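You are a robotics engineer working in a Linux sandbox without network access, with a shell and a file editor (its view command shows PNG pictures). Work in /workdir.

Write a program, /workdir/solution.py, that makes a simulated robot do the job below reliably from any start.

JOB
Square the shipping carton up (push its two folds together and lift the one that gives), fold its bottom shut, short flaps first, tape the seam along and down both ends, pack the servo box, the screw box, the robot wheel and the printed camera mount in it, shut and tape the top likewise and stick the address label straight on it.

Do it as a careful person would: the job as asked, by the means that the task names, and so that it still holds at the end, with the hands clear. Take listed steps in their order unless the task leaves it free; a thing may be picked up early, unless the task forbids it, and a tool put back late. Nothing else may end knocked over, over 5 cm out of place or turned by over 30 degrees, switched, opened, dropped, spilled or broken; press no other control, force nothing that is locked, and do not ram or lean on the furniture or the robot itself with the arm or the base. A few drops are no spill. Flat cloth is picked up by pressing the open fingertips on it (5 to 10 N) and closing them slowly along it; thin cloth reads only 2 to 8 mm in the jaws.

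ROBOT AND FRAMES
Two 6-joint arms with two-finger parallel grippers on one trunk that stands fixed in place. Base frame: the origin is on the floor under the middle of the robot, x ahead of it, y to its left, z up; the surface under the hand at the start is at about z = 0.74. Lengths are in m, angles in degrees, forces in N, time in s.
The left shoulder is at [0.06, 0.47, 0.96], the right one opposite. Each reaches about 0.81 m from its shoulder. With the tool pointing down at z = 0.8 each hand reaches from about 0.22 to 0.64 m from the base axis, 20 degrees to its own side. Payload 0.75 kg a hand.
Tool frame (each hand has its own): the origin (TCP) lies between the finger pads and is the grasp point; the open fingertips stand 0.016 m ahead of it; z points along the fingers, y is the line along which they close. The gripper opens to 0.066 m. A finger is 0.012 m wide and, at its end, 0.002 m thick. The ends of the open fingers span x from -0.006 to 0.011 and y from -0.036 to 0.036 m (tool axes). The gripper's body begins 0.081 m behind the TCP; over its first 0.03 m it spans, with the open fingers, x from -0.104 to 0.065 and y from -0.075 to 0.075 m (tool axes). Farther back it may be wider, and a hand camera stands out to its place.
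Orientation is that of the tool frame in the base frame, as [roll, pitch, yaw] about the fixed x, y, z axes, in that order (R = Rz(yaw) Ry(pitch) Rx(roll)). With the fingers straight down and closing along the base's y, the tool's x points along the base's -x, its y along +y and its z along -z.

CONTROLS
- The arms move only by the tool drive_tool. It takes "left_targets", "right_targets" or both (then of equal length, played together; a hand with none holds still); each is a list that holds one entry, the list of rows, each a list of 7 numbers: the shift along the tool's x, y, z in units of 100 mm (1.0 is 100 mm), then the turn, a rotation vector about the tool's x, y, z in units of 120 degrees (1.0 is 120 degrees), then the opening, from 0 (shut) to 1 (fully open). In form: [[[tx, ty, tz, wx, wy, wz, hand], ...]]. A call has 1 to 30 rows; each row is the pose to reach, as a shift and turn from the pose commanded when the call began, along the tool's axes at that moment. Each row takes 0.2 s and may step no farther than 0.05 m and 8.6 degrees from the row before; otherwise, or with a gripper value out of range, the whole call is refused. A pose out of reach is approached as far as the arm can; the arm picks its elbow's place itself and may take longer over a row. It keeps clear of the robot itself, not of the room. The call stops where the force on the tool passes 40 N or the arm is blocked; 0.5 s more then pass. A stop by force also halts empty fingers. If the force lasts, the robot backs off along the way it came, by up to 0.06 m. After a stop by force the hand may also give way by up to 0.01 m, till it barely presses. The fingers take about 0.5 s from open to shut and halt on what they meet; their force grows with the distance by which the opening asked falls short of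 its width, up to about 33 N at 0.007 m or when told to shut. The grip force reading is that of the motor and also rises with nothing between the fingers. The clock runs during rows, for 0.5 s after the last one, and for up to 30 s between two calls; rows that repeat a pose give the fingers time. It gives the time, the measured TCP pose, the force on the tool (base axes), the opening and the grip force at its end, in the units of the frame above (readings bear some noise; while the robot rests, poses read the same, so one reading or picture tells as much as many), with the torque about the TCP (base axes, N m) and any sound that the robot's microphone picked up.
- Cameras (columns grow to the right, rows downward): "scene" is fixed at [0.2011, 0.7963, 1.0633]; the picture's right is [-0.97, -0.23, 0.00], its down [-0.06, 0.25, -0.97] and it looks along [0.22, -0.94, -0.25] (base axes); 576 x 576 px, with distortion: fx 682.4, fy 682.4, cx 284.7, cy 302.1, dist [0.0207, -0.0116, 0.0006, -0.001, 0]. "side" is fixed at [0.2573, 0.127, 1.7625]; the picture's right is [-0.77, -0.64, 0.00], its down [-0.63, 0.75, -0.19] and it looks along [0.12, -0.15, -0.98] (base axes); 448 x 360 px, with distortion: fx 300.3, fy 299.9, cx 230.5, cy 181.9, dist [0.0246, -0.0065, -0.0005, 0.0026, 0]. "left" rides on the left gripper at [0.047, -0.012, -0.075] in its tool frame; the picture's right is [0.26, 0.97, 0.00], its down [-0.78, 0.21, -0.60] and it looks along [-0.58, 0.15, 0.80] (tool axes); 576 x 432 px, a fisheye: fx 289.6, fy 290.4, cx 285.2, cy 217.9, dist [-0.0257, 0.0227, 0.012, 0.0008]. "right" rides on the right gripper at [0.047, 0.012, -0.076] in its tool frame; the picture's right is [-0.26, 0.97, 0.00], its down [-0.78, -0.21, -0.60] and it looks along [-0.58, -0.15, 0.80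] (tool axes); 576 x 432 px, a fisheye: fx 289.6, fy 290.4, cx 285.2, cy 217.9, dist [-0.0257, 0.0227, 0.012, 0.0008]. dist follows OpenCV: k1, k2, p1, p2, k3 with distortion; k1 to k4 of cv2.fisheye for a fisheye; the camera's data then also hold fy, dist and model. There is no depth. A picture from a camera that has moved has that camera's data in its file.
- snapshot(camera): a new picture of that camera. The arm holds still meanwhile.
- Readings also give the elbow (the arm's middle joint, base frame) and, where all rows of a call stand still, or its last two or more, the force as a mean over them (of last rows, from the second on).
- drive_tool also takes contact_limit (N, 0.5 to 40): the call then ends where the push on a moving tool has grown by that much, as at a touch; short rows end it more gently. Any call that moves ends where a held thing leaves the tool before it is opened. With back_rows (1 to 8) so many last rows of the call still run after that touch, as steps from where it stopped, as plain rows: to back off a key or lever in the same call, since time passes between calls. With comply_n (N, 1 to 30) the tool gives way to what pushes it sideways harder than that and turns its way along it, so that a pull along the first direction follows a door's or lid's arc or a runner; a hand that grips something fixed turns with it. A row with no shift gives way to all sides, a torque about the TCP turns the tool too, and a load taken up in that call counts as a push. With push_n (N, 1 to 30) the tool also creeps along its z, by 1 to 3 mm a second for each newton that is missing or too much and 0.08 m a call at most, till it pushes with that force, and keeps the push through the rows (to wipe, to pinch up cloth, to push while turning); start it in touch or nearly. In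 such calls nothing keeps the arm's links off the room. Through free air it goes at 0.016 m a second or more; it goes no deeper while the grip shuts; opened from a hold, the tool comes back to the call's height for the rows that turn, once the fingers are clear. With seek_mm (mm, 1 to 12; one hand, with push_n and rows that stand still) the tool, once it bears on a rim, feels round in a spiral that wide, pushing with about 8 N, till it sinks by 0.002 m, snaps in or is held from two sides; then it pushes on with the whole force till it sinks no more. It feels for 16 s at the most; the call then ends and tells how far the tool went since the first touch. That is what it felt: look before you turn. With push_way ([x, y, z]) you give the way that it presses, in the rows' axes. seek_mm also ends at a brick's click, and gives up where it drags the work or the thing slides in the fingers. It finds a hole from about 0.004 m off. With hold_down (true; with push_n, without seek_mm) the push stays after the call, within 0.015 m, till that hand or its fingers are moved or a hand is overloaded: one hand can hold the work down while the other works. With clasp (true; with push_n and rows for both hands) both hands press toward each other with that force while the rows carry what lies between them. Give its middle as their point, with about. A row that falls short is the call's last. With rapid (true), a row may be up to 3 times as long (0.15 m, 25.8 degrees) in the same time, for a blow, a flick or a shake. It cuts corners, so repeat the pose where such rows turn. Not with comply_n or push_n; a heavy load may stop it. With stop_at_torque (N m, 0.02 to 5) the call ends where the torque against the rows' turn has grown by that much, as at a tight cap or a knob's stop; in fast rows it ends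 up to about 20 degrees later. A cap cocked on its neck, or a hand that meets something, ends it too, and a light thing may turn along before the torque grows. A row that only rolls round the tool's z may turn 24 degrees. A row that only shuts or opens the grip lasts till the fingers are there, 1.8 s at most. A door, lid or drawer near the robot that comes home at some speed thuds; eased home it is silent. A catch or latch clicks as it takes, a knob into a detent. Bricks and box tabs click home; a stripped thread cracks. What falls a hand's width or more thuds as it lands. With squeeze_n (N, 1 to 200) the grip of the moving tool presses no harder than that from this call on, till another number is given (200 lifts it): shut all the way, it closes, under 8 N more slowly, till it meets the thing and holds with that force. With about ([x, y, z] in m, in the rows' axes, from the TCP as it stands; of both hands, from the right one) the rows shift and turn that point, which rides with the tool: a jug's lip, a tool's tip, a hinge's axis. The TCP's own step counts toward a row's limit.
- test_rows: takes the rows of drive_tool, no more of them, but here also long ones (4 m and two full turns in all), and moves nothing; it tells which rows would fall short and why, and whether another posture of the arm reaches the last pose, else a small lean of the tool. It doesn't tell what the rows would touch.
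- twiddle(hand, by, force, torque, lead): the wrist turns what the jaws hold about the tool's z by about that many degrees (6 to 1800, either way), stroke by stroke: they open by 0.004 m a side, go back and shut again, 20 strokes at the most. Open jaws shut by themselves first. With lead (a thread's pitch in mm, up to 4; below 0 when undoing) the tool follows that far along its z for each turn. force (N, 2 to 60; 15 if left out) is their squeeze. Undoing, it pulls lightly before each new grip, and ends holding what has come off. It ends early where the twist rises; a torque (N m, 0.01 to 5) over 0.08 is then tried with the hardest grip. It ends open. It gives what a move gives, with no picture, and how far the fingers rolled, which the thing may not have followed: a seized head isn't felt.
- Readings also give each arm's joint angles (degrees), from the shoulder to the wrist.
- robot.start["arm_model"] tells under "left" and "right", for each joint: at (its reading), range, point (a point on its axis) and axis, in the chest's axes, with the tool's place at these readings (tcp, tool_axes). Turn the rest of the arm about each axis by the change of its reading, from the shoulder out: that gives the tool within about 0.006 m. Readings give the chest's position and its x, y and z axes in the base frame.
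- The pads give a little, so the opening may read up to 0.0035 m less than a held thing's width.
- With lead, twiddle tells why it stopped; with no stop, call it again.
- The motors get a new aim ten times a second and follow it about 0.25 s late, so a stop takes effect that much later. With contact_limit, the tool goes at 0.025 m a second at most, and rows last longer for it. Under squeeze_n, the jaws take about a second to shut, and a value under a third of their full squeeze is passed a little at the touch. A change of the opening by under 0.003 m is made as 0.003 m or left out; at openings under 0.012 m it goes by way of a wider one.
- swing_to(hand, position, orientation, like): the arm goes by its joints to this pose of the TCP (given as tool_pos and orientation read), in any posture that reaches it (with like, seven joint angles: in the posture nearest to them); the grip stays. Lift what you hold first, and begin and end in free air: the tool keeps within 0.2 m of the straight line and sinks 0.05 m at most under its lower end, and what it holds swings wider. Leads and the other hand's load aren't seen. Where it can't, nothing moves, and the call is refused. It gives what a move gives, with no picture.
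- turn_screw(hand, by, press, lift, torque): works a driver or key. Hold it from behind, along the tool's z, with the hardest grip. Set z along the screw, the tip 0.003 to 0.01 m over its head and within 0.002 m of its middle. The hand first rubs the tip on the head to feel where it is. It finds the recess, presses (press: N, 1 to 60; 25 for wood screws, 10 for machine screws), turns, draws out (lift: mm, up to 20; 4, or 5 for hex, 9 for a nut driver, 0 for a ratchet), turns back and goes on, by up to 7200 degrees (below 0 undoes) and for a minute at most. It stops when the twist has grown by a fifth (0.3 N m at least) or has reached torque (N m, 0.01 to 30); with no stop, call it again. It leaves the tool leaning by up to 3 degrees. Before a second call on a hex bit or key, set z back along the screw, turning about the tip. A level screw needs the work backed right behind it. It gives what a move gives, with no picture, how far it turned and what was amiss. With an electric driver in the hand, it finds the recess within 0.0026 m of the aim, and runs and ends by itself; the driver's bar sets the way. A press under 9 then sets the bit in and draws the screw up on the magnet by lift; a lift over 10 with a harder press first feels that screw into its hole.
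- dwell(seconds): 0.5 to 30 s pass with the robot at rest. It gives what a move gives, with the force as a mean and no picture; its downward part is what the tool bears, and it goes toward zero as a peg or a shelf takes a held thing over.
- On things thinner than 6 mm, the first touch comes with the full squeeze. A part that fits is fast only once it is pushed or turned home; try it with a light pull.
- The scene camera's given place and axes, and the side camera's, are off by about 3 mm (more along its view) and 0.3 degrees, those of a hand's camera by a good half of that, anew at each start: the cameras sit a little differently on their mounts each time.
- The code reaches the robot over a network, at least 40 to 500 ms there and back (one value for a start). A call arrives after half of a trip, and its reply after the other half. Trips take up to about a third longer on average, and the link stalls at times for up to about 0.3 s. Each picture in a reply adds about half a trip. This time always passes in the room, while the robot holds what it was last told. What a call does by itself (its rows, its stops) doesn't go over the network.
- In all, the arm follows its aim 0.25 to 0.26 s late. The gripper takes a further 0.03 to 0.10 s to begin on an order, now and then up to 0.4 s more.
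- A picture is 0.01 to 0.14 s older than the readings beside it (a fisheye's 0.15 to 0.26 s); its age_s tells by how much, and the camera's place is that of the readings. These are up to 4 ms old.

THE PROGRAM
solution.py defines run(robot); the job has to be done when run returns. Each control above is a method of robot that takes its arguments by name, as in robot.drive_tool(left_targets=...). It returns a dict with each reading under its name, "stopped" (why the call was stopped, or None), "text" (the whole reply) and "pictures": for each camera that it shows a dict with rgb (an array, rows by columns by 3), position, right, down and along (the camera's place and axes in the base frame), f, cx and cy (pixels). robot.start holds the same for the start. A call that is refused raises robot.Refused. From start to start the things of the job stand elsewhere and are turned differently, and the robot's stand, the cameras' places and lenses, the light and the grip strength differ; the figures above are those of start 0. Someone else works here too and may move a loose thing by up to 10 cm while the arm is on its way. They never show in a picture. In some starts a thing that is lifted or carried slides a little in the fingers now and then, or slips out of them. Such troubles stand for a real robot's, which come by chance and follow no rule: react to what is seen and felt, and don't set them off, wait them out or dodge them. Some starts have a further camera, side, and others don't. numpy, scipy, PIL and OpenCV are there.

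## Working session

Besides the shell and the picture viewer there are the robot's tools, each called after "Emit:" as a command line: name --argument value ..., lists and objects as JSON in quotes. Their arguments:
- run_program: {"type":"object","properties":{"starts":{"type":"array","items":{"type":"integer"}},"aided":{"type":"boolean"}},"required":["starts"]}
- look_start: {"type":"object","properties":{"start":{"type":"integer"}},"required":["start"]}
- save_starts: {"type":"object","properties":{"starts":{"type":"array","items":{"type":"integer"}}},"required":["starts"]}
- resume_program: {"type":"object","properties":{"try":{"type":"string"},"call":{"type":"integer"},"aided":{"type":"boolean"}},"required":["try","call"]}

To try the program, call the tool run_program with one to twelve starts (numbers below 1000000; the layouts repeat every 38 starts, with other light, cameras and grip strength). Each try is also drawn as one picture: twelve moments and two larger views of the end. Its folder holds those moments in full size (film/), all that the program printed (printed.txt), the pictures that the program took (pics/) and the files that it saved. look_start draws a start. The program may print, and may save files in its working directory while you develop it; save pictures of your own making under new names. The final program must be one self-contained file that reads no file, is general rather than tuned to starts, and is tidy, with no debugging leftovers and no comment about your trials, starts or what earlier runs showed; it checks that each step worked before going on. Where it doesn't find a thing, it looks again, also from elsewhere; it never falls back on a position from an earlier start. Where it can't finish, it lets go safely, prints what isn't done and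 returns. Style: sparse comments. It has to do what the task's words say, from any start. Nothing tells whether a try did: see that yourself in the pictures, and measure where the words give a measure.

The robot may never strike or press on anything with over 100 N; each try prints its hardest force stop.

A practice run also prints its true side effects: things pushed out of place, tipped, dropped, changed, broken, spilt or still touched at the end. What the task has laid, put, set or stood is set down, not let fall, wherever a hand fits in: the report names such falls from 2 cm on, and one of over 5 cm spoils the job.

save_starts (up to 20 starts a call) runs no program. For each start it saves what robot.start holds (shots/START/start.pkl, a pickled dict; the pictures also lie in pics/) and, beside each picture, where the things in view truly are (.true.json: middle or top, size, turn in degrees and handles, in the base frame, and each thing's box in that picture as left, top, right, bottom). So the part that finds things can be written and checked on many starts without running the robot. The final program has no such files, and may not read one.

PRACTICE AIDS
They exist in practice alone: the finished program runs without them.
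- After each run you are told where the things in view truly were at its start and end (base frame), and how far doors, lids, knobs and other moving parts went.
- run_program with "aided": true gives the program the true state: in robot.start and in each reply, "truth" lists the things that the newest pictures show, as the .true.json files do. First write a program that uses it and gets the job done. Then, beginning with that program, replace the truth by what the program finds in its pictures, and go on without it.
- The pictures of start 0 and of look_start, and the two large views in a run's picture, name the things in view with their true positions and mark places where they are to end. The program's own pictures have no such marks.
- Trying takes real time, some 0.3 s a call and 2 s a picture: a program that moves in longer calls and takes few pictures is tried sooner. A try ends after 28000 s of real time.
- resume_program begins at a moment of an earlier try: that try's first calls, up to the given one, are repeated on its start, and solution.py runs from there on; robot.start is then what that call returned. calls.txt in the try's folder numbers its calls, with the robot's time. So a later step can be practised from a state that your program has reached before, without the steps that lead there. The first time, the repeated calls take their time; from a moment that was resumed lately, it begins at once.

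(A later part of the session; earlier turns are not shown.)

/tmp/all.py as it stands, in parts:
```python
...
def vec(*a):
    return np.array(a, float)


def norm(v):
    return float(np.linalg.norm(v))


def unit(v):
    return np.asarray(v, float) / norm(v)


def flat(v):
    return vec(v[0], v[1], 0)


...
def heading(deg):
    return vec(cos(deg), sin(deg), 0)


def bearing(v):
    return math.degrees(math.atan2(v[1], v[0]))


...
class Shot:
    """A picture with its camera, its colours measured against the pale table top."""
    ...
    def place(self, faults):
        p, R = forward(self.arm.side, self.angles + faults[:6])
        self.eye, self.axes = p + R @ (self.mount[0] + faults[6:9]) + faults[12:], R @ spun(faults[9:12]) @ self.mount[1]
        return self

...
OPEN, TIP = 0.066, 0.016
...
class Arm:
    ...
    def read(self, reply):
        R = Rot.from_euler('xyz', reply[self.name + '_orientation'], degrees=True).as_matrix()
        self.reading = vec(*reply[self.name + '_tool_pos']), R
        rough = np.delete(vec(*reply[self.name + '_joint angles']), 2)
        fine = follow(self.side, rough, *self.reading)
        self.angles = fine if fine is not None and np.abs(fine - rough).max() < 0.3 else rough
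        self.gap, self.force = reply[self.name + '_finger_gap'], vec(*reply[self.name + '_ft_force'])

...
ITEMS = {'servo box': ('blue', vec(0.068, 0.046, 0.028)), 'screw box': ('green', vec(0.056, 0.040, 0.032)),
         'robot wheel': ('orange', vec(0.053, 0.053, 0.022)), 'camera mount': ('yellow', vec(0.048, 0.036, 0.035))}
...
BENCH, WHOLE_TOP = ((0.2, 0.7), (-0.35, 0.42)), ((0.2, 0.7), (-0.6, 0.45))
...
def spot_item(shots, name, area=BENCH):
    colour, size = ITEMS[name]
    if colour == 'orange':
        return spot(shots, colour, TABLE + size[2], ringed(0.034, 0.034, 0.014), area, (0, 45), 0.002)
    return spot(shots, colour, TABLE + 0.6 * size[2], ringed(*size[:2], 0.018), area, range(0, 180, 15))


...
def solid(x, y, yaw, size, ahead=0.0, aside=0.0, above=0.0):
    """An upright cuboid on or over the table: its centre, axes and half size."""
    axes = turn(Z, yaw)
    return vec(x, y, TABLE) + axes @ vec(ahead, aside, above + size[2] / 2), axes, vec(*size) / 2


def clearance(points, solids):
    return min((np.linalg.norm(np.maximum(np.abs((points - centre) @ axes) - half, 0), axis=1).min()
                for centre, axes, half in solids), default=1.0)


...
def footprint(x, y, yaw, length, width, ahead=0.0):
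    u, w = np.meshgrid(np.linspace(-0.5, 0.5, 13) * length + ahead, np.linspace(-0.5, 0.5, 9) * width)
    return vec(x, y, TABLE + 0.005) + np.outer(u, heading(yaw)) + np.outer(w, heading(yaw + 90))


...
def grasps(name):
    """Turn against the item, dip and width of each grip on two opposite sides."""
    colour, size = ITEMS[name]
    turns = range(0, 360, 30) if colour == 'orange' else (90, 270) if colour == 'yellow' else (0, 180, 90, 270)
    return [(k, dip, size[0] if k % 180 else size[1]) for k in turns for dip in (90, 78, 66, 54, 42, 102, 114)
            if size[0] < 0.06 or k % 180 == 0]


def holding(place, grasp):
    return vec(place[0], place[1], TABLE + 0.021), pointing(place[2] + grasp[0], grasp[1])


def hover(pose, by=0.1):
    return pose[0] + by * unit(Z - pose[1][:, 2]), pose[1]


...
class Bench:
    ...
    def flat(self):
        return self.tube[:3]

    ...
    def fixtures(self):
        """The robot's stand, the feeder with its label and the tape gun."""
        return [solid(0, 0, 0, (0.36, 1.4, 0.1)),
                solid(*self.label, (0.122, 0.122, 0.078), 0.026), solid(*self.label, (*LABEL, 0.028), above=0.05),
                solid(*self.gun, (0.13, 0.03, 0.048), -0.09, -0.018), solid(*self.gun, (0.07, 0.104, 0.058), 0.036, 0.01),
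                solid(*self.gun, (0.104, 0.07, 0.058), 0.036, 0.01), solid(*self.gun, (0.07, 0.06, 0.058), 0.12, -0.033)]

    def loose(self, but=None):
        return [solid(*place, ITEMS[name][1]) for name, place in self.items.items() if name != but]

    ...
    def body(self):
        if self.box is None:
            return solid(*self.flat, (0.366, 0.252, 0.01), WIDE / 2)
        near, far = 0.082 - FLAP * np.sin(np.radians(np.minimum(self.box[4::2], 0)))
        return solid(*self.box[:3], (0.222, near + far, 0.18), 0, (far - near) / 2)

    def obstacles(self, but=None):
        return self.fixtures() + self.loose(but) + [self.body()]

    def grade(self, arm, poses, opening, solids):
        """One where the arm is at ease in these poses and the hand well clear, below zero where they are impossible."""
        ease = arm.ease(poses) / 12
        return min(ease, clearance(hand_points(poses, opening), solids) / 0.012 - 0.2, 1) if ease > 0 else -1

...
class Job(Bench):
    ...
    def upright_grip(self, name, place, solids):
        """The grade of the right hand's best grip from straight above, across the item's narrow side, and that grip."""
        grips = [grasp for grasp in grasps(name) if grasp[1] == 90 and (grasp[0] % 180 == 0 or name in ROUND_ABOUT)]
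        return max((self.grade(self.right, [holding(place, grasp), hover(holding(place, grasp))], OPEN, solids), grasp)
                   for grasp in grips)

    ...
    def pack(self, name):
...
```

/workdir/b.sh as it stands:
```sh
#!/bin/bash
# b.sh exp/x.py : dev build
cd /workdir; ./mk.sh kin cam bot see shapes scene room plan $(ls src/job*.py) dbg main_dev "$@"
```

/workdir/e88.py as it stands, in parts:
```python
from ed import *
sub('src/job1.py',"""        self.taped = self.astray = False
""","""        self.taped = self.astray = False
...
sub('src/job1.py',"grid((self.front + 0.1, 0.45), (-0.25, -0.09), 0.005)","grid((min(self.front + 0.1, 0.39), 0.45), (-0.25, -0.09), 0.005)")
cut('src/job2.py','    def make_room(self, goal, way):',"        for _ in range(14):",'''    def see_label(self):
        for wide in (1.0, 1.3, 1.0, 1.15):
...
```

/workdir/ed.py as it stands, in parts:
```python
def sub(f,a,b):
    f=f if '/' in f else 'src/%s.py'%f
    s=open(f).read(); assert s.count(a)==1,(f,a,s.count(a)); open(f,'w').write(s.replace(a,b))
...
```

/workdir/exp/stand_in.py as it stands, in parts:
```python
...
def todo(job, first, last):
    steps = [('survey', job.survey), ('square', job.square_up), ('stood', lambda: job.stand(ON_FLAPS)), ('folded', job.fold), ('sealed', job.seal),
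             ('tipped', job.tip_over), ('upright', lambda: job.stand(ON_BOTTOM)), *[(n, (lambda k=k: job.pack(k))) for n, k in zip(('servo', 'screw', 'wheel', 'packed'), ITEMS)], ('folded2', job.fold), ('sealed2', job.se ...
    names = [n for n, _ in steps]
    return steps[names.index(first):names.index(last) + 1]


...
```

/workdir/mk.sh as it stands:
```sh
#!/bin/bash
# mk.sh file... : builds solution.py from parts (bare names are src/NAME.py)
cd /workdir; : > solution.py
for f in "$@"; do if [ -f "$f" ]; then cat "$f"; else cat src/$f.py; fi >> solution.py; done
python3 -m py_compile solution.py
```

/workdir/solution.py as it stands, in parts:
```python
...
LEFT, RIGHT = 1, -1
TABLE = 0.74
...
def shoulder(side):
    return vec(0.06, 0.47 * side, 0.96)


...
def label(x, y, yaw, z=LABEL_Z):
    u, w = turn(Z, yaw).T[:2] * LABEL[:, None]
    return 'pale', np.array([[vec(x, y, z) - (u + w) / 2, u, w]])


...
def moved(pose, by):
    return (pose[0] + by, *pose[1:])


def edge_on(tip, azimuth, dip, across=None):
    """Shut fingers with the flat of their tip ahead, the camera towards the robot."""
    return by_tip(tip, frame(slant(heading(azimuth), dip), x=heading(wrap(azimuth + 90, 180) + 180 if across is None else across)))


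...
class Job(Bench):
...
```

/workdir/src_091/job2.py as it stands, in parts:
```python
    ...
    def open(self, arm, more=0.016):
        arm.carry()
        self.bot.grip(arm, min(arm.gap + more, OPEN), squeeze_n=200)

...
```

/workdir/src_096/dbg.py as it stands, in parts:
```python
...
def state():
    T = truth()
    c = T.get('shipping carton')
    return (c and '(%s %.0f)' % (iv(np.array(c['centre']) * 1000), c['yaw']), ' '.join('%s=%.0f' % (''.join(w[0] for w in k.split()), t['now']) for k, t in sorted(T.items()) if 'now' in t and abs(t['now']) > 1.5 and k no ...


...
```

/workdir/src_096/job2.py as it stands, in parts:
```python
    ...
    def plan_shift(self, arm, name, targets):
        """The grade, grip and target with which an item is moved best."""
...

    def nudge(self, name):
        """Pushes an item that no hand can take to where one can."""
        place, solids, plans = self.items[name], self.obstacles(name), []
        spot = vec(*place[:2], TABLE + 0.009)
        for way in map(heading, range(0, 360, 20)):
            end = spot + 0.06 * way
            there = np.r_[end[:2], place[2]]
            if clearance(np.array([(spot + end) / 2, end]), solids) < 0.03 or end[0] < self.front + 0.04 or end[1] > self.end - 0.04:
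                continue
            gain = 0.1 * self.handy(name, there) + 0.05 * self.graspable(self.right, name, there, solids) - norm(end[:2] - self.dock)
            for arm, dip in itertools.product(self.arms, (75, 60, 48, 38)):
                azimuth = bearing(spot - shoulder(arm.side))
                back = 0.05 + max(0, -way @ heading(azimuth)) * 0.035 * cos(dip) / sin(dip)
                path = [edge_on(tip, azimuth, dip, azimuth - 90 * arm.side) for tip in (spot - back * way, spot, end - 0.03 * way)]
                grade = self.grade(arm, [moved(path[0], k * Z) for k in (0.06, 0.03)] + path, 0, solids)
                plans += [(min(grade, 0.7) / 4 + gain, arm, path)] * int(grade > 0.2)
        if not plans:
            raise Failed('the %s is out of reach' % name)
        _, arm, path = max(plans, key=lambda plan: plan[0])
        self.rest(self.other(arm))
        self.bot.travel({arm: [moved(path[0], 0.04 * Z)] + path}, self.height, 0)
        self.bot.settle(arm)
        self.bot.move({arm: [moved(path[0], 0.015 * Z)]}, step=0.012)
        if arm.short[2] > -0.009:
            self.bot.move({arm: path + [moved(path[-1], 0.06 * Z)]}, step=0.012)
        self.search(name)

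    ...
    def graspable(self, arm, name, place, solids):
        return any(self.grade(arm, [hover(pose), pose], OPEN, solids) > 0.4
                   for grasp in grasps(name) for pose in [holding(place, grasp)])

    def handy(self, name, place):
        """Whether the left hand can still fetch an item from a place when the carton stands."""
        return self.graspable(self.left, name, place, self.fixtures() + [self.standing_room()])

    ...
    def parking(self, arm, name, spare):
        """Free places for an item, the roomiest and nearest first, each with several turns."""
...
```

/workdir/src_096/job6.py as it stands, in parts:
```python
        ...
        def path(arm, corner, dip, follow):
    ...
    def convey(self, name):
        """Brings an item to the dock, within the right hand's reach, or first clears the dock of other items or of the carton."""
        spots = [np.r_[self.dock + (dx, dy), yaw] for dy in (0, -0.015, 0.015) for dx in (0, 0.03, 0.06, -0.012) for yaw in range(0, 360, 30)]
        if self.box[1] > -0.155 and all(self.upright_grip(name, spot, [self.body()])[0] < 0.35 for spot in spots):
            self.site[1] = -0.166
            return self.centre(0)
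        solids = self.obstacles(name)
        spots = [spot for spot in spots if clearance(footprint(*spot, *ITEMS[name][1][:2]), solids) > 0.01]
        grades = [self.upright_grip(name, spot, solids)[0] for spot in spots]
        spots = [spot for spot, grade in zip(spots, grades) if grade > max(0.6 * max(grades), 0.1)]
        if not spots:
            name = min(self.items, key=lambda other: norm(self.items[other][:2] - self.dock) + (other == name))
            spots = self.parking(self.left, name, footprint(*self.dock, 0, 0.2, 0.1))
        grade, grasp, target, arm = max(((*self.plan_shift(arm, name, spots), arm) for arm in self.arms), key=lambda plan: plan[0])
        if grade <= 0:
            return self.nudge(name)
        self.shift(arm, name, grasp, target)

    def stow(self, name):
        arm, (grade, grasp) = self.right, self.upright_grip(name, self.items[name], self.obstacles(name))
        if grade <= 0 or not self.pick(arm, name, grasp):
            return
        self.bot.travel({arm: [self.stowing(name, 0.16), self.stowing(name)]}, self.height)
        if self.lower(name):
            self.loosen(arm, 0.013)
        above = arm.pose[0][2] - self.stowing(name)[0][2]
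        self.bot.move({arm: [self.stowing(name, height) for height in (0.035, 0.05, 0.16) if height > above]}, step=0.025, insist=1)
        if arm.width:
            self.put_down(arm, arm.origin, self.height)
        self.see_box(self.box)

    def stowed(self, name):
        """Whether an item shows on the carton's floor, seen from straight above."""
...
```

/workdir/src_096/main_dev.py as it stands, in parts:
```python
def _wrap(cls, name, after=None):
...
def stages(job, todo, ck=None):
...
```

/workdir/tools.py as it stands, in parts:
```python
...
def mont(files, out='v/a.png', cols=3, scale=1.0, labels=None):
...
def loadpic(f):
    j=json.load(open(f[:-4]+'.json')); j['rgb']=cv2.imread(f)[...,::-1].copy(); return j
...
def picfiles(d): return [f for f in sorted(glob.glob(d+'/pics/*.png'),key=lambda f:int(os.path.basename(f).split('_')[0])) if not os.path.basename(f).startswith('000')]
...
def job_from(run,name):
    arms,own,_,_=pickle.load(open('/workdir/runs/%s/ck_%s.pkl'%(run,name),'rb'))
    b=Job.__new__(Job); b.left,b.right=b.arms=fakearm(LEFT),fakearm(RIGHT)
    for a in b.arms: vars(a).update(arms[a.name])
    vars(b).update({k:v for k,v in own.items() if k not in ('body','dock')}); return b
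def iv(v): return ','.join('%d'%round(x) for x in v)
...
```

View /workdir/v/ver2.png

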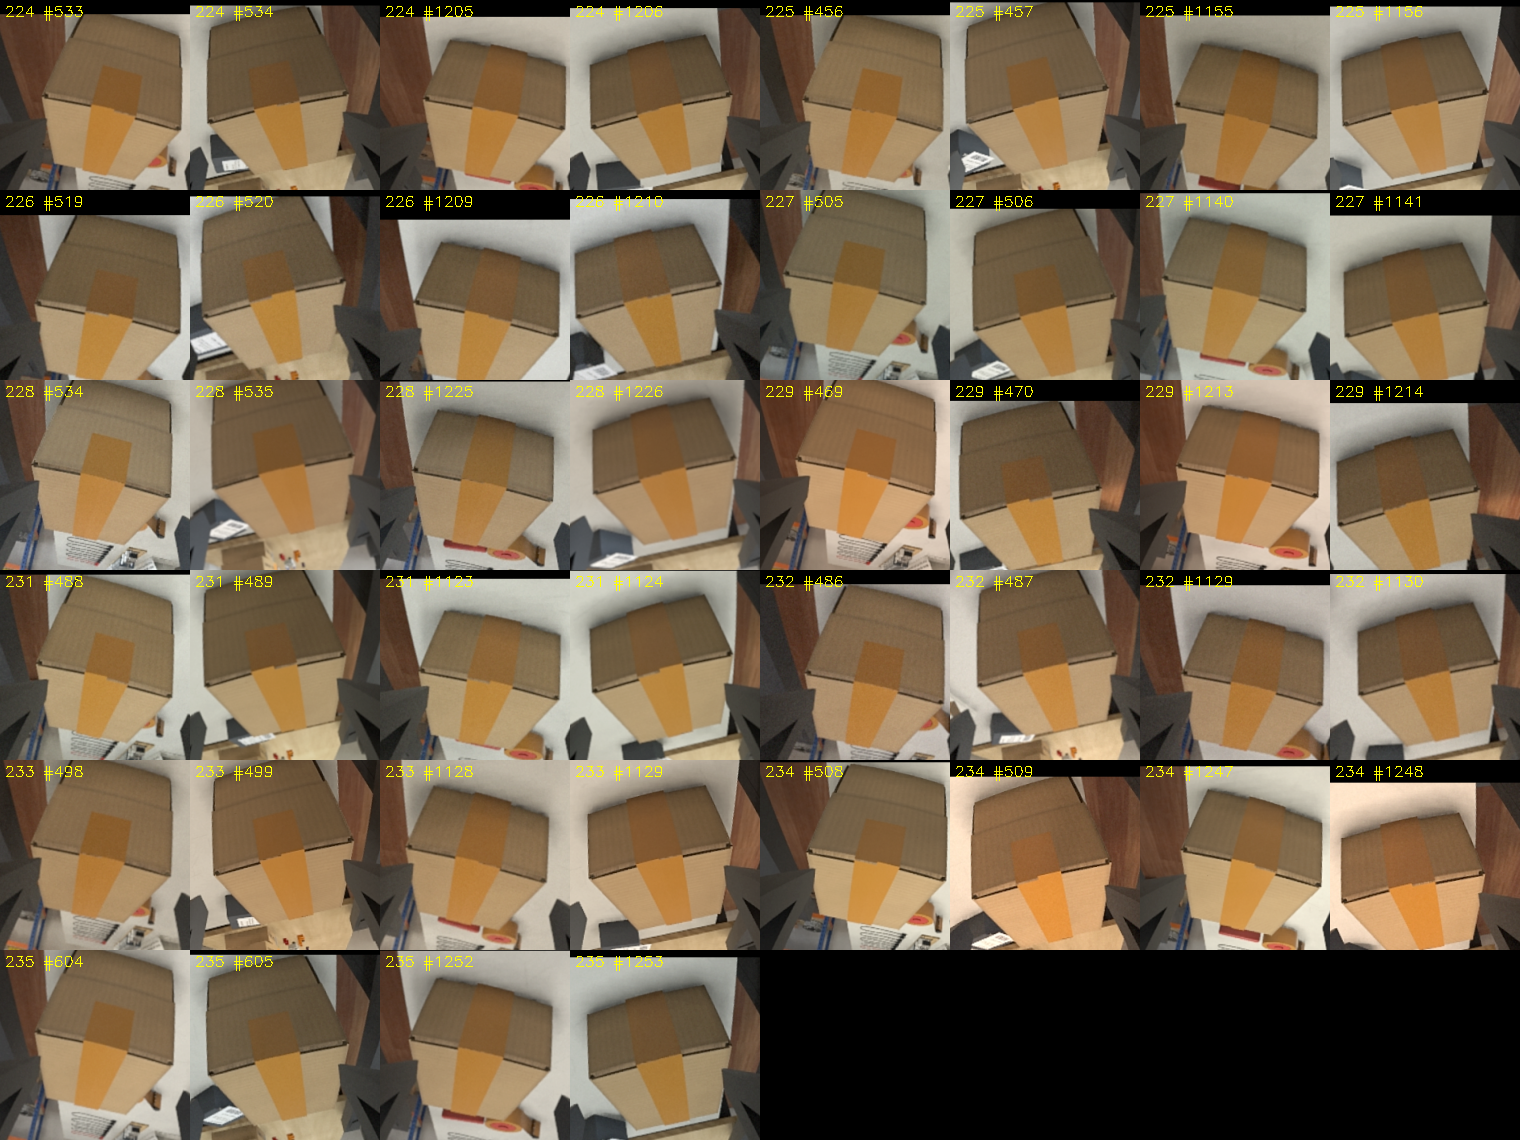

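```bash
cd /workdir; python3 -c "
from tools import *
d='runs/096_start230'
mont(sorted(glob.glob(d+'/film/*.png'))[:12],'v/a.png',4,0.6,[os.path.basename(f) for f in sorted(glob.glob(d+'/film/*.png'))[:12]])
F=picfiles(d); print(len(F))
prev=None
for f in F:
    s=Shot(loadpic(f))
    try: place,score=spot_item([s],'servo box',WHOLE_TOP)
    except Exception as e: print(e); break
    if score>0.3:
        if prev is None or norm(place[:2]-prev[:2])>0.035: print(os.path.basename(f),iv(place[:2]*1000),'%.2f'%score)
        prev=place
"; sed -n 150,200p src/job6.py; cat src/room.py
```

```text
188
007_left.png 332,33 0.65
172_right.png 491,201 0.33
332_left.png 608,-135 0.34
447_left.png 566,-72 0.37
544_right.png 503,195 0.34
618_right.png 320,72 0.31
625_left.png 416,39 0.51
640_left.png 464,48 0.53
                return None if self.items else self.choose_site()
            if self.upright_grip(name, self.items[name], self.obstacles(name))[0] < 0.3:
                self.convey(name)
                self.see_box(self.box)
            self.stow(name)
        raise Failed('the %s could not be packed' % name)



# ---------------------------------------------------------------- clearance

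def solid(x, y, yaw, size, ahead=0.0, aside=0.0, above=0.0):
    """An upright cuboid on or over the table: its centre, axes and half size."""
    axes = turn(Z, yaw)
    return vec(x, y, TABLE) + axes @ vec(ahead, aside, above + size[2] / 2), axes, vec(*size) / 2


def clearance(points, solids):
    return min((np.linalg.norm(np.maximum(np.abs((points - centre) @ axes) - half, 0), axis=1).min()
                for centre, axes, half in solids), default=1.0)


def hand_points(poses, opening):
    fingers = [(x, s * (opening / 2 + out), z) for s in (1, -1) for x in (-0.006, 0.008)
               for out, z in ((0.002, TIP), (0.008, -0.01), (0.016, -0.035), (0.026, -0.06))]
    rail = [(x, y, z) for x in (-0.03, 0.022) for y in (-0.075, -0.04, 0, 0.04, 0.075) for z in (-0.081, -0.105)]
    bracket = [(x, y, z) for y in (-0.021, 0.021) for x, z in ((-0.065, -0.085), (-0.104, -0.098), (-0.104, -0.135))]
    camera = [(0.065, y, z) for y in (-0.025, 0.025) for z in (-0.078, -0.11)]
    own = np.array(fingers + rail + bracket + camera)
    return np.concatenate([pose[0] + own @ pose[1].T for pose in poses])


def footprint(x, y, yaw, length, width, ahead=0.0):
    u, w = np.meshgrid(np.linspace(-0.5, 0.5, 13) * length + ahead, np.linspace(-0.5, 0.5, 9) * width)
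    return vec(x, y, TABLE + 0.005) + np.outer(u, heading(yaw)) + np.outer(w, heading(yaw + 90))


def flat_print(place):
    return footprint(*place, 0.366, 0.252, WIDE / 2)


def by_tip(tip, R):
    return tip - TIP * R[:, 2], R
```

View /workdir/v/a.png

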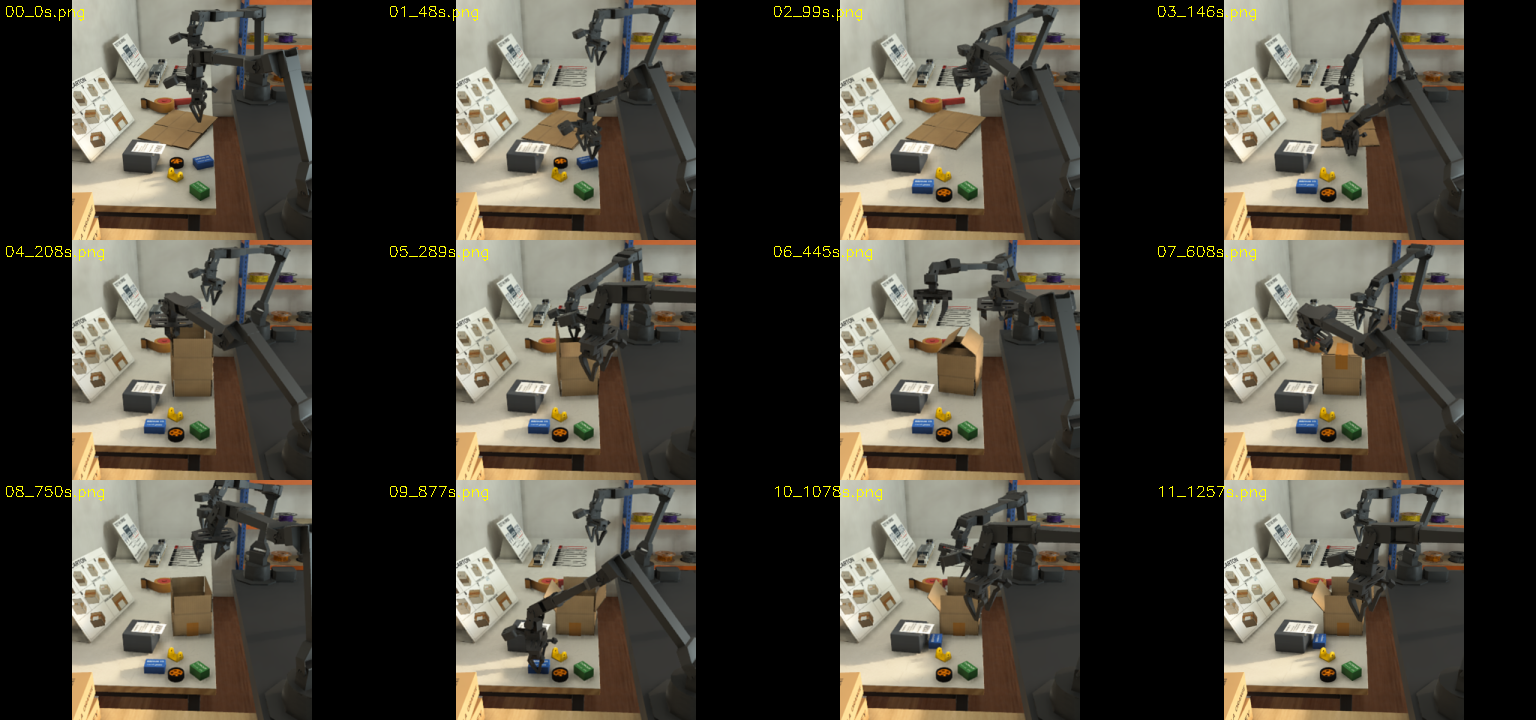

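```bash
cd /workdir && python3 -c "
from tools import *
d='runs/096_start230'
F=[f for f in picfiles(d) if 598<=int(os.path.basename(f).split('_')[0])<=650]
print([os.path.basename(f)[:-4] for f in F])
mont(F[:20],'v/a.png',5,0.52,[os.path.basename(f)[:-4] for f in F])
"; awk '$1>=555 && $1<=610 {printf "%s %s %s; ", $1,$2,substr($4,1,2)}' runs/096_start230/calls.txt
```

```text
['600_left', '602_left', '617_left', '618_right', '621_right', '623_right', '625_left', '626_right', '630_right', '640_left', '641_right', '644_left', '645_right', '648_right']
555 880.5 dr; 556 881.7 dr; 557 887.6 dr; 558 888.7 dr; 559 889.6 dr; 560 890.5 dr; 561 892.4 dr; 562 893.7 dr; 563 899.9 dr; 564 900.1 sn; 565 900.4 sn; 566 904.1 dr; 567 908.0 dr; 568 908.2 sn; 569 909.6 dr; 570 909.8 sn; 571 914.0 dr; 572 914.3 sn; 573 914.6 sn; 574 918.2 dr; 575 923.6 dr; 576 923.8 sn; 577 929.8 dr; 578 930.7 dr; 579 933.6 sw; 580 935.3 dr; 581 936.7 dr; 582 940.4 dr; 583 942.0 dr; 584 944.3 sw; 585 947.5 dr; 586 947.8 sn; 587 948.1 sn; 588 951.7 dr; 589 954.8 dr; 590 955.1 sn; 591 955.4 sn; 592 959.0 dr; 593 964.4 dr; 594 964.6 sn; 595 965.9 dr; 596 967.0 dr; 597 968.6 dr; 598 969.5 dr; 599 970.6 dr; 600 972.2 dr; 601 973.7 dr; 602 979.0 dr; 603 981.8 dr; 604 982.0 sn; 605 982.4 sn; 606 985.0 dr; 607 985.3 sn; 608 985.6 sn; 609 990.4 dr; 610 990.8 sn; 
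```

View /workdir/v/a.png

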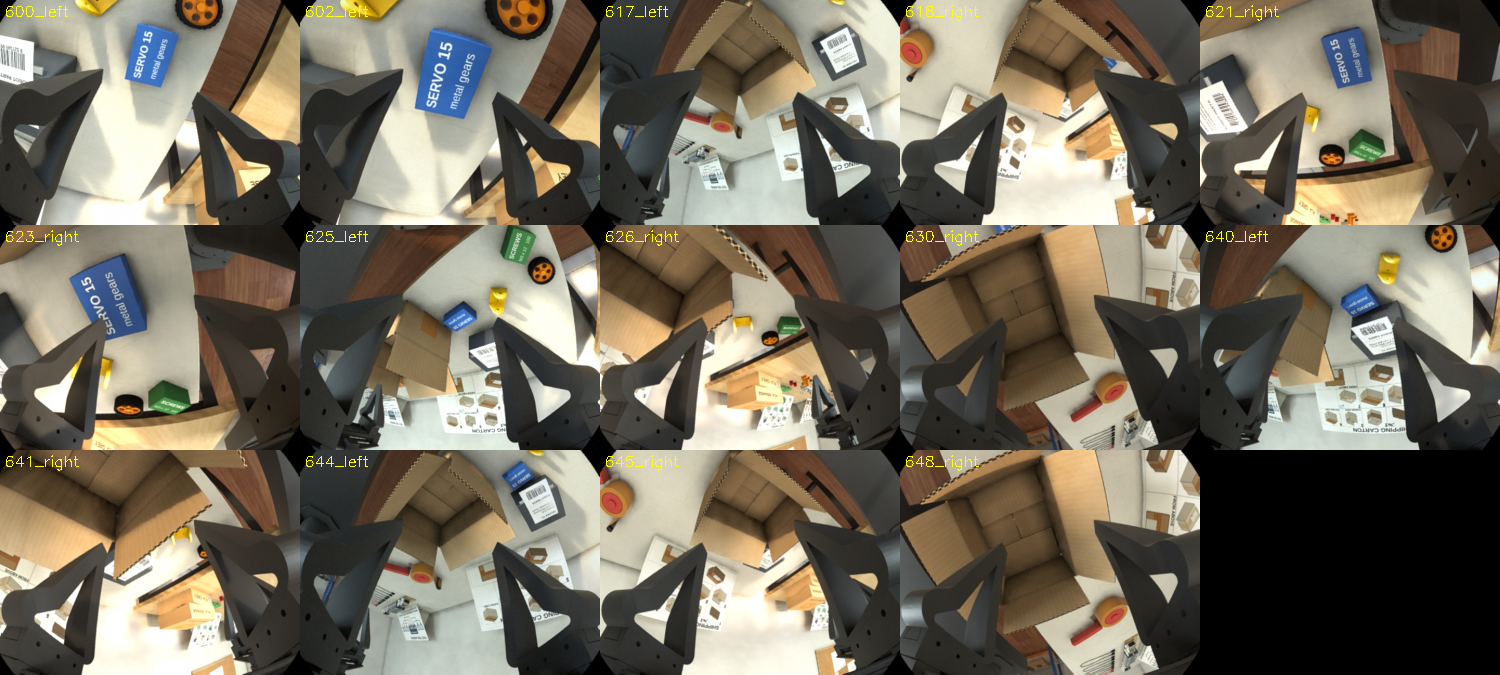

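```bash
cd /workdir && grep -n "def centre" -A12 src/job4.py; grep -n "def spread" -A28 src/job4.py; grep -n "^ITEMS" -A3 src/*.py; grep -n "def review" -A32 src/job7.py; ls runs/0[89]*/ck_upright.pkl | wc -l
```

```text
21:    def centre(self, within=0.028):
22-        """Clasps the open carton by its end walls and slides it back to the site, if it has strayed."""
23-        def carried(pose, t):
24-            R = turn(Z, t * by)
25-            return top + t * shift + R @ (pose[0] - top), R @ pose[1], pose[2], R @ pose[3]
26-
27-        top, by, shift = self.rim()[0], -90 - self.box[2], flat(self.site - self.box[:3])
28-        if abs(by) < 12 and norm(shift * (1, 1.3, 0)) < within:
29-            return
30-        if abs(by) > 40:
31-            return self.turn_box(-90)
32-        spots = [(-0.018, -0.008, 55, OPEN), (-0.003, -0.016, 55, OPEN), (-0.003, -0.016, 55, OPEN, -4)]
33-        ways = {arm: self.astride(arm, spots) for arm in self.arms}
114:    def spread(self):
115-        """Bends the long flaps outwards, so that a hand fits between them."""
116-        for more, arm in itertools.product((0, 8, 16), self.arms[::-1]):
117-            if self.box[5 - arm.side] > -22:
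118-                self.centre()
119-                flaps = dict(zip(self.arms, self.box[4::2]))
120-                arc = ((5, 0.055, 0), (-8, 0.055, -0.15), (-22, 0.054, -0.25), (-36, 0.052, -0.33), (-48, 0.05, -0.36),
121-                       (-57 - more, 0.048, -0.36))
122-                low = flaps[self.other(arm)] - 6
123-                self.bend_long(arm, {hand: 0.02 + 0.075 * sin(flap) for hand, flap in flaps.items()}, arc, [(-0.02, 0.05), (-0.01, 0.11)],
124-                               [(0.027 * sin(low) + 0.01, 0.027 * cos(low)), (0.027 * sin(low), 0.027 * cos(low), -2)])
125-                self.see_flap(5 - arm.side, -32)
126-        if max(self.box[4::2]) > -15:
127-            raise Failed('the long flaps do not stay spread')
128-        self.centre()
129-
130-    def see_flap(self, index, angle):
131-        """Looks at the carton after one of its flaps was to be turned to an angle."""
132-        self.see_box(np.where(np.arange(8) == index, angle, self.box), self.box)
133-
134-    def fold(self):
135-        """Folds the upper end shut, short flaps first."""
136-        for gap, enough in ((0.012, 88), (0.012, 88), (0.009, 87), (0.009, 85), (0.009, 80)):
137-            if min(self.box[5::2]) > enough:
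138-                break
139-            for arm in self.arms:
140-                if self.box[6 + arm.side] < 55:
141-                    self.fold_short(arm)
142-            if min(self.box[5::2]) > 55:
src/shapes.py:6:ITEMS = {'servo box': ('blue', vec(0.068, 0.046, 0.028)), 'screw box': ('green', vec(0.056, 0.040, 0.032)),
src/shapes.py-7-         'robot wheel': ('orange', vec(0.053, 0.053, 0.022)), 'camera mount': ('yellow', vec(0.048, 0.036, 0.035))}
src/shapes.py-8-LABEL, LABEL_Z, LABEL_ASIDE = vec(0.114, 0.076), 0.815, 0.032
src/shapes.py-9-GUN_Z = TABLE + 0.029
122:    def review(self):
123-        """Looks where the things are after a mishap."""
124-        if self.gun is None:
125-            return
126-        if self.items:
127-            shots = self.views(SURVEY + FARTHER)
128-            found = {name: find_item(shots, name, WHOLE_TOP) for name in self.items}
129-            self.items.update({name: place for name, place in found.items() if place is not None})
130-        self.see_carton()
131-        if self.astray:
132-            self.retrieve_gun()
60
```

```bash
cd /workdir && cat > dry2.py <<'EOF'
# dry2.py SEED N : displaced items at packing time, idealised effects
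import sys, time, copy
from tools import *
class Bot:
    def __init__(s, job): s.job = job
    def travel(s, *a, **k): pass
    def settle(s, *a, **k): pass
    def move(s, ways, **k):
        (arm, path), = ways.items(); arm.goal = arm.pose
        if len(path) > 2: s.job.pushed = [p[0] + TIP * p[1][:, 2] for p in path[:-1]]
        return True
class Dry(Job):
    def spread(s): pass
    def rest(s, *a): pass
    def see_box(s, *a): pass
    def stowed(s, name): return name == s.inside
    def centre(s, within=0.028):
        if norm(s.site[:2] - s.box[:2]) >= within: s.box[:2] = s.site[:2]; s.steps.append('box')
    def shift(s, arm, name, grasp, target):
        s.items[name] = target; s.steps.append(arm.name[0] + ':' + name[:3]); return True
    def stow(s, name):
        if s.upright_grip(name, s.items[name], s.obstacles(name))[0] > 0: s.inside = name
    def search(s, name):
        a, b = s.pushed[0], s.pushed[-1]; way = unit(flat(b - a)); place = s.items[name]
        half = ITEMS[name][1][:2] / 2; depth = min(half / np.maximum(np.abs([way @ heading(place[2]), way @ heading(place[2] + 90)]), 1e-3))
        s.items[name] = np.r_[(b + (depth + 0.002) * way)[:2], place[2]]; s.steps.append('nudge%d' % bearing(way))
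def case(seed):
    rng = np.random.default_rng(seed)
    by = {int(f.split('start')[1].split('/')[0]) % 38: f.split('/')[1] for f in sorted(glob.glob('runs/0[89]*/ck_upright.pkl'))}
    run = by[rng.choice(sorted(by))]; b = job_from(run, 'upright'); b.__class__ = Dry; b.bot = Bot(b); b.steps, b.inside = [], None
    b.box = np.r_[b.site[:2] + rng.normal(0, 0.006, 2), -90 + rng.normal(0, 4), 90, -32, 0, -38, 0]; b.tube = None
    k = rng.choice(4, p=[0.4, 0.25, 0.2, 0.15]); name = list(ITEMS)[k]
    for n in list(ITEMS)[:k]: del b.items[n]
    base = b.dock if rng.random() < 0.6 else b.items[name][:2]
    for _ in range(200):
        place = np.r_[base + rng.uniform(0.04, 0.1) * heading(rng.uniform(0, 360))[:2], rng.choice([-90, 90]) + rng.normal(0, 35)]
        walls = solid(*b.box[:3], (0.222, 0.16, 0.18))
        if place[0] > b.front + 0.03 and place[1] < b.end - 0.03 and place[0] < 0.6 and clearance(footprint(*place, *ITEMS[name][1][:2]), b.fixtures() + b.loose(name) + [walls]) > 0.006: break
    b.items[name] = place
    return run, b, name
if __name__ == '__main__':
    seeds = [int(s) for s in sys.argv[1].split(',')] if ',' in sys.argv[1] else range(int(sys.argv[1]), int(sys.argv[2])); bad = []
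    for seed in seeds:
        run, b, name = case(seed); first = b.items[name].copy(); t = time.time(); why = ''
        for _ in range(2):
            try: b.pack(name); why = ''; break
            except Failed as e: why = str(e)[-12:]
        if why: bad.append(seed)
        if why or len(b.steps) > 2 or ',' in sys.argv[1]: print(seed, int(run.split('start')[1]) % 38, name[:5], iv(first * (1000, 1000, 1)), *b.steps[:7], why, '%.0fs' % (time.time() - t), flush=True)
    print('bad', len(bad), 'of', len(seeds), ','.join(map(str, bad)))
EOF
(OMP_NUM_THREADS=1 timeout 560 python3 dry2.py 0 100 > /tmp/a1.txt 2>&1 & sleep 2; OMP_NUM_THREADS=1 timeout 560 python3 dry2.py 100 200 > /tmp/a2.txt 2>&1; wait); cat /tmp/a1.txt /tmp/a2.txt | cut -c1-130
```

```text
5 24 servo 337,47,116 nudge-120 out of reach 1s
64 18 camer 316,1,117 nudge0 out of reach 1s
73 30 servo 589,139,-134 nudge-140 nudge0 nudge0 out of reach 2s
74 7 screw 315,16,-141 out of reach 1s
bad 4 of 100 5,64,73,74
157 1 servo 381,340,-45 out of reach 0s
195 9 servo 342,41,170 nudge180 out of reach 1s
bad 2 of 100 157,195
```

```bash
cd /workdir
python3 - <<'EOF'
s=open('dry2.py').read()
s=s.replace("def case(seed):\n","""def case(seed):
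    if seed >= 9000:
        run = [f.split('/')[1] for f in sorted(glob.glob('runs/0[789]*/ck_upright.pkl')) if int(f.split('start')[1].split('/')[0]) % 38 == 2][-1]
        b = job_from(run, 'upright'); b.__class__ = Dry; b.bot = Bot(b); b.steps, b.inside, b.tube = [], None, None
        b.box = vec(0.367, -0.142, -93, 90, -31, 0, -38, 0)
        b.items = {'servo box': vec((0.416, 0.46)[seed % 2], 0.038, -89), 'screw box': vec(0.334, 0.222, 131), 'robot wheel': vec(0.41, 0.24, 140), 'camera mount': vec(0.422, 0.129, 142)}
        return run, b, 'servo box'
""",1)
open('dry2.py','w').write(s)
EOF
cat > t51.py <<'EOF'
from dry2 import *
def best(b,name,solids): return [round(max(b.grade(arm,[hover(p),p],OPEN,solids) for g in grasps(name) for p in [holding(b.items[name],g)]),2) for arm in b.arms]
for seed in (9000,9001,5,64,73,74,157,195):
    run,b,name=case(seed)
    print(seed,'front %.2f end %.2f'%(b.front,b.end),'site',iv(b.site*(1000,1000,1)),'label',iv(b.label*(1000,1000,1)),'gun',iv(b.gun*(1000,1000,1)),'item',iv(b.items[name]*(1000,1000,1)))
    print('   all',best(b,name,b.obstacles(name)),'no items',best(b,name,b.fixtures()+[b.body()]),'no box',best(b,name,b.fixtures()+b.loose(name)),'only fixtures',best(b,name,b.fixtures()),'nothing',best(b,name,[]))
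EOF
python3 t51.py; python3 dry2.py 9000,9001; sed -n 33,45p src/job4.py
```

```text
9000 front 0.28 end 0.29 site 375,-140,-82 label 526,44,-6 gun 517,-527,19 item 416,38,-89
   all [np.float64(-0.06), np.float64(-0.2)] no items [np.float64(-0.06), np.float64(-0.2)] no box [np.float64(-0.04), np.float64(-0.11)] only fixtures [np.float64(-0.04), np.float64(-0.11)] nothing [1, 1]
9001 front 0.28 end 0.29 site 375,-140,-82 label 526,44,-6 gun 517,-527,19 item 460,38,-89
   all [np.float64(-0.2), np.float64(-0.2)] no items [np.float64(-0.2), np.float64(-0.2)] no box [np.float64(-0.2), np.float64(-0.2)] only fixtures [np.float64(-0.2), np.float64(-0.2)] nothing [1, np.float64(0.88)]
5 front 0.23 end 0.24 site 350,-150,-82 label 435,56,5 gun 486,-661,-15 item 337,47,116
   all [np.float64(0.12), np.float64(-0.2)] no items [np.float64(0.12), np.float64(-0.2)] no box [np.float64(0.12), np.float64(-0.2)] only fixtures [np.float64(0.12), np.float64(-0.2)] nothing [1, 1]
64 front 0.23 end 0.29 site 350,-160,-82 label 447,39,-5 gun 375,-603,19 item 316,1,117
   all [np.float64(-0.2), np.float64(-0.2)] no items [np.float64(-0.2), np.float64(-0.2)] no box [1, 1] only fixtures [1, 1] nothing [1, 1]
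73 front 0.23 end 0.24 site 350,-140,-82 label 543,2,1 gun 459,-603,11 item 589,139,-134
   all [-1, -1] no items [-1, -1] no box [-1, -1] only fixtures [-1, -1] nothing [-1, -1]
74 front 0.23 end 0.34 site 350,-140,-82 label 560,128,25 gun 422,-474,10 item 315,16,-141
   all [np.float64(0.22), np.float64(-0.1)] no items [np.float64(0.22), np.float64(-0.1)] no box [1, 1] only fixtures [1, 1] nothing [1, 1]
157 front 0.28 end 0.44 site 380,-140,-82 label 594,248,3 gun 503,-404,-5 item 381,340,-45
   all [np.float64(-0.04), -1] no items [1, -1] no box [np.float64(-0.04), -1] only fixtures [1, -1] nothing [1, -1]
195 front 0.23 end 0.34 site 350,-140,-82 label 562,131,-17 gun 424,-509,11 item 342,41,170
   all [np.float64(-0.2), np.float64(-0.2)] no items [np.float64(-0.2), np.float64(-0.2)] no box [np.float64(0.82), np.float64(0.61)] only fixtures [1, np.float64(0.97)] nothing [1, np.float64(0.97)]
9000 2 servo 416,38,-89 nudge-140 l:ser  1s
9001 2 servo 460,38,-89 out of reach 1s
bad 1 of 2 9001
        ways = {arm: self.astride(arm, spots) for arm in self.arms}
        paths = {arm: way + [carried(way[-1], t) for t in (0.3, 0.6, 0.85, 1)] + [carried(pose, 1) for pose in way[-2::-1]]
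                 for arm, way in ways.items()}
        self.bot.travel(paths, self.height, OPEN)
        self.bot.settle(*self.arms, within=0.003, tries=1)
        self.follow({arm: path[1:-4] for arm, path in paths.items()}, 0.014)
        self.withdraw({arm: path[-3:] for arm, path in paths.items()})
        self.see_box(np.r_[self.site[:2], -90, self.box[3:]], self.box)

    def fold_short(self, arm):
        """One hand pushes a short flap in and the other backs the opposite wall, off the middle by as much as squares the carton."""
        self.centre()
        other = self.other(arm)
```

```bash
cd /workdir && cat > e97.py <<'EOF'
from ed import *
sub('src/job6.py','''        if grade <= 0:
            return self.nudge(name)
        self.shift(arm, name, grasp, target)
''','''        if grade <= 0:
            return self.unblock(name)
        self.shift(arm, name, grasp, target)

    def unblock(self, name):
        """Makes way for an item that no hand can take: moves the carton or a neighbour aside, or else pushes the item itself."""
        place, aside = self.items[name], max(-0.2, self.gun[1] + 0.2)
        if place[1] < self.box[1] + 0.22 and self.site[1] > aside:
            self.site[1] = aside
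            return self.centre(0)
        spare = np.r_[footprint(*place, 0.18, 0.18), footprint(*self.dock, 0, 0.1, 0.1)]
        for other, there in self.items.items():
            if other != name and norm((there - place)[:2]) < 0.11:
                grade, grasp, target = self.plan_shift(self.left, other, self.parking(self.left, other, spare))
                if grade > 0:
                    return self.shift(self.left, other, grasp, target)
        self.nudge(name)
''')
sub('src/job2.py' if 'def nudge' in open('src/job2.py').read() else 'src/job1.py','''            gain = 0.1 * self.handy(name, there) + 0.05 * self.graspable(self.right, name, there, solids) - norm(end[:2] - self.dock)
''','''            gain = 0.2 * self.handy(name, there) + 0.05 * self.graspable(self.right, name, there, solids) - norm(end[:2] - self.dock)
            gain += 2 * min(clearance(end[None], self.fixtures()), 0.08)
''')
EOF
python3 e97.py; python3 dry2.py 9000,9001,5,64,73,74,157,195
(OMP_NUM_THREADS=1 timeout 500 python3 dry2.py 0 250 > /tmp/a1.txt 2>&1 & sleep 3; OMP_NUM_THREADS=1 timeout 500 python3 dry2.py 250 500 > /tmp/a2.txt 2>&1; wait); cat /tmp/a1.txt /tmp/a2.txt | grep "reach\|packed\|bad" | cut -c1-130
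```

```text
9000 2 servo 416,38,-89 box l:cam nudge-140  1s
9001 2 servo 460,38,-89 box l:cam nudge100 l:ser  1s
5 24 servo 337,47,116 box nudge-120  1s
64 18 camer 316,1,117 box  0s
73 30 servo 589,139,-134 l:rob nudge180 l:ser  1s
74 7 screw 315,16,-141 box  0s
157 1 servo 381,340,-45 l:rob l:cam l:ser  1s
195 9 servo 342,41,170 box  0s
bad 0 of 8 
bad 0 of 250 
465 9 servo 266,229,-140 out of reach 0s
492 36 camer 466,-4,4 box out of reach 1s
bad 2 of 250 465,492
```

```bash
cd /workdir; cat > exp/r4.py <<'EOF'


_stow = Job.stow
def _cornered(self, name):
    if name == 'servo box' and not hasattr(self, 'pushed') and norm(self.items[name][:2] - self.dock) < 0.08:
        self.pushed = True
        arm, spot = self.left, vec(*self.items[name][:2], TABLE + 0.009)
        near = self.label[1] < 0.07
        goal = vec(self.label[0] - 0.08, 0.04, spot[2]) if near else vec(spot[0] + 0.01, self.box[1] + 0.15, spot[2])
        way, az = unit(goal - spot), bearing(spot - shoulder(LEFT))
        path = [edge_on(tip, az, 60, az - 90) for tip in (spot - 0.055 * way, spot - 0.04 * way, goal - (0.025 if near else 0.035) * way)]
        self.rest(self.right)
        self.bot.travel({arm: [moved(path[0], 0.04 * Z)] + path}, self.height, 0)
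        self.bot.settle(arm)
        self.bot.move({arm: path + [moved(path[-1], -0.01 * way), moved(path[-1], 0.06 * Z - 0.02 * way)]}, step=0.012)
        self.search(name)
        say('CORNERED', iv(self.items[name] * (1000, 1000, 1)))
        return
    return _stow(self, name)
Job.stow = _cornered
_wrap(Job, 'unblock', lambda s, r, *a: (iv(s.site * (1000, 1000, 1)), iv(s.items[a[0]] * (1000, 1000, 1)), *state()))


def run(robot):
    job = Job(robot)
    stages(job, todo(job, 'survey', 'label'))
EOF
./b.sh exp/stand_in.py exp/r4.py && python3 -c "import ast;ast.parse(open('solution.py').read())"
```

```text
(no output)
```

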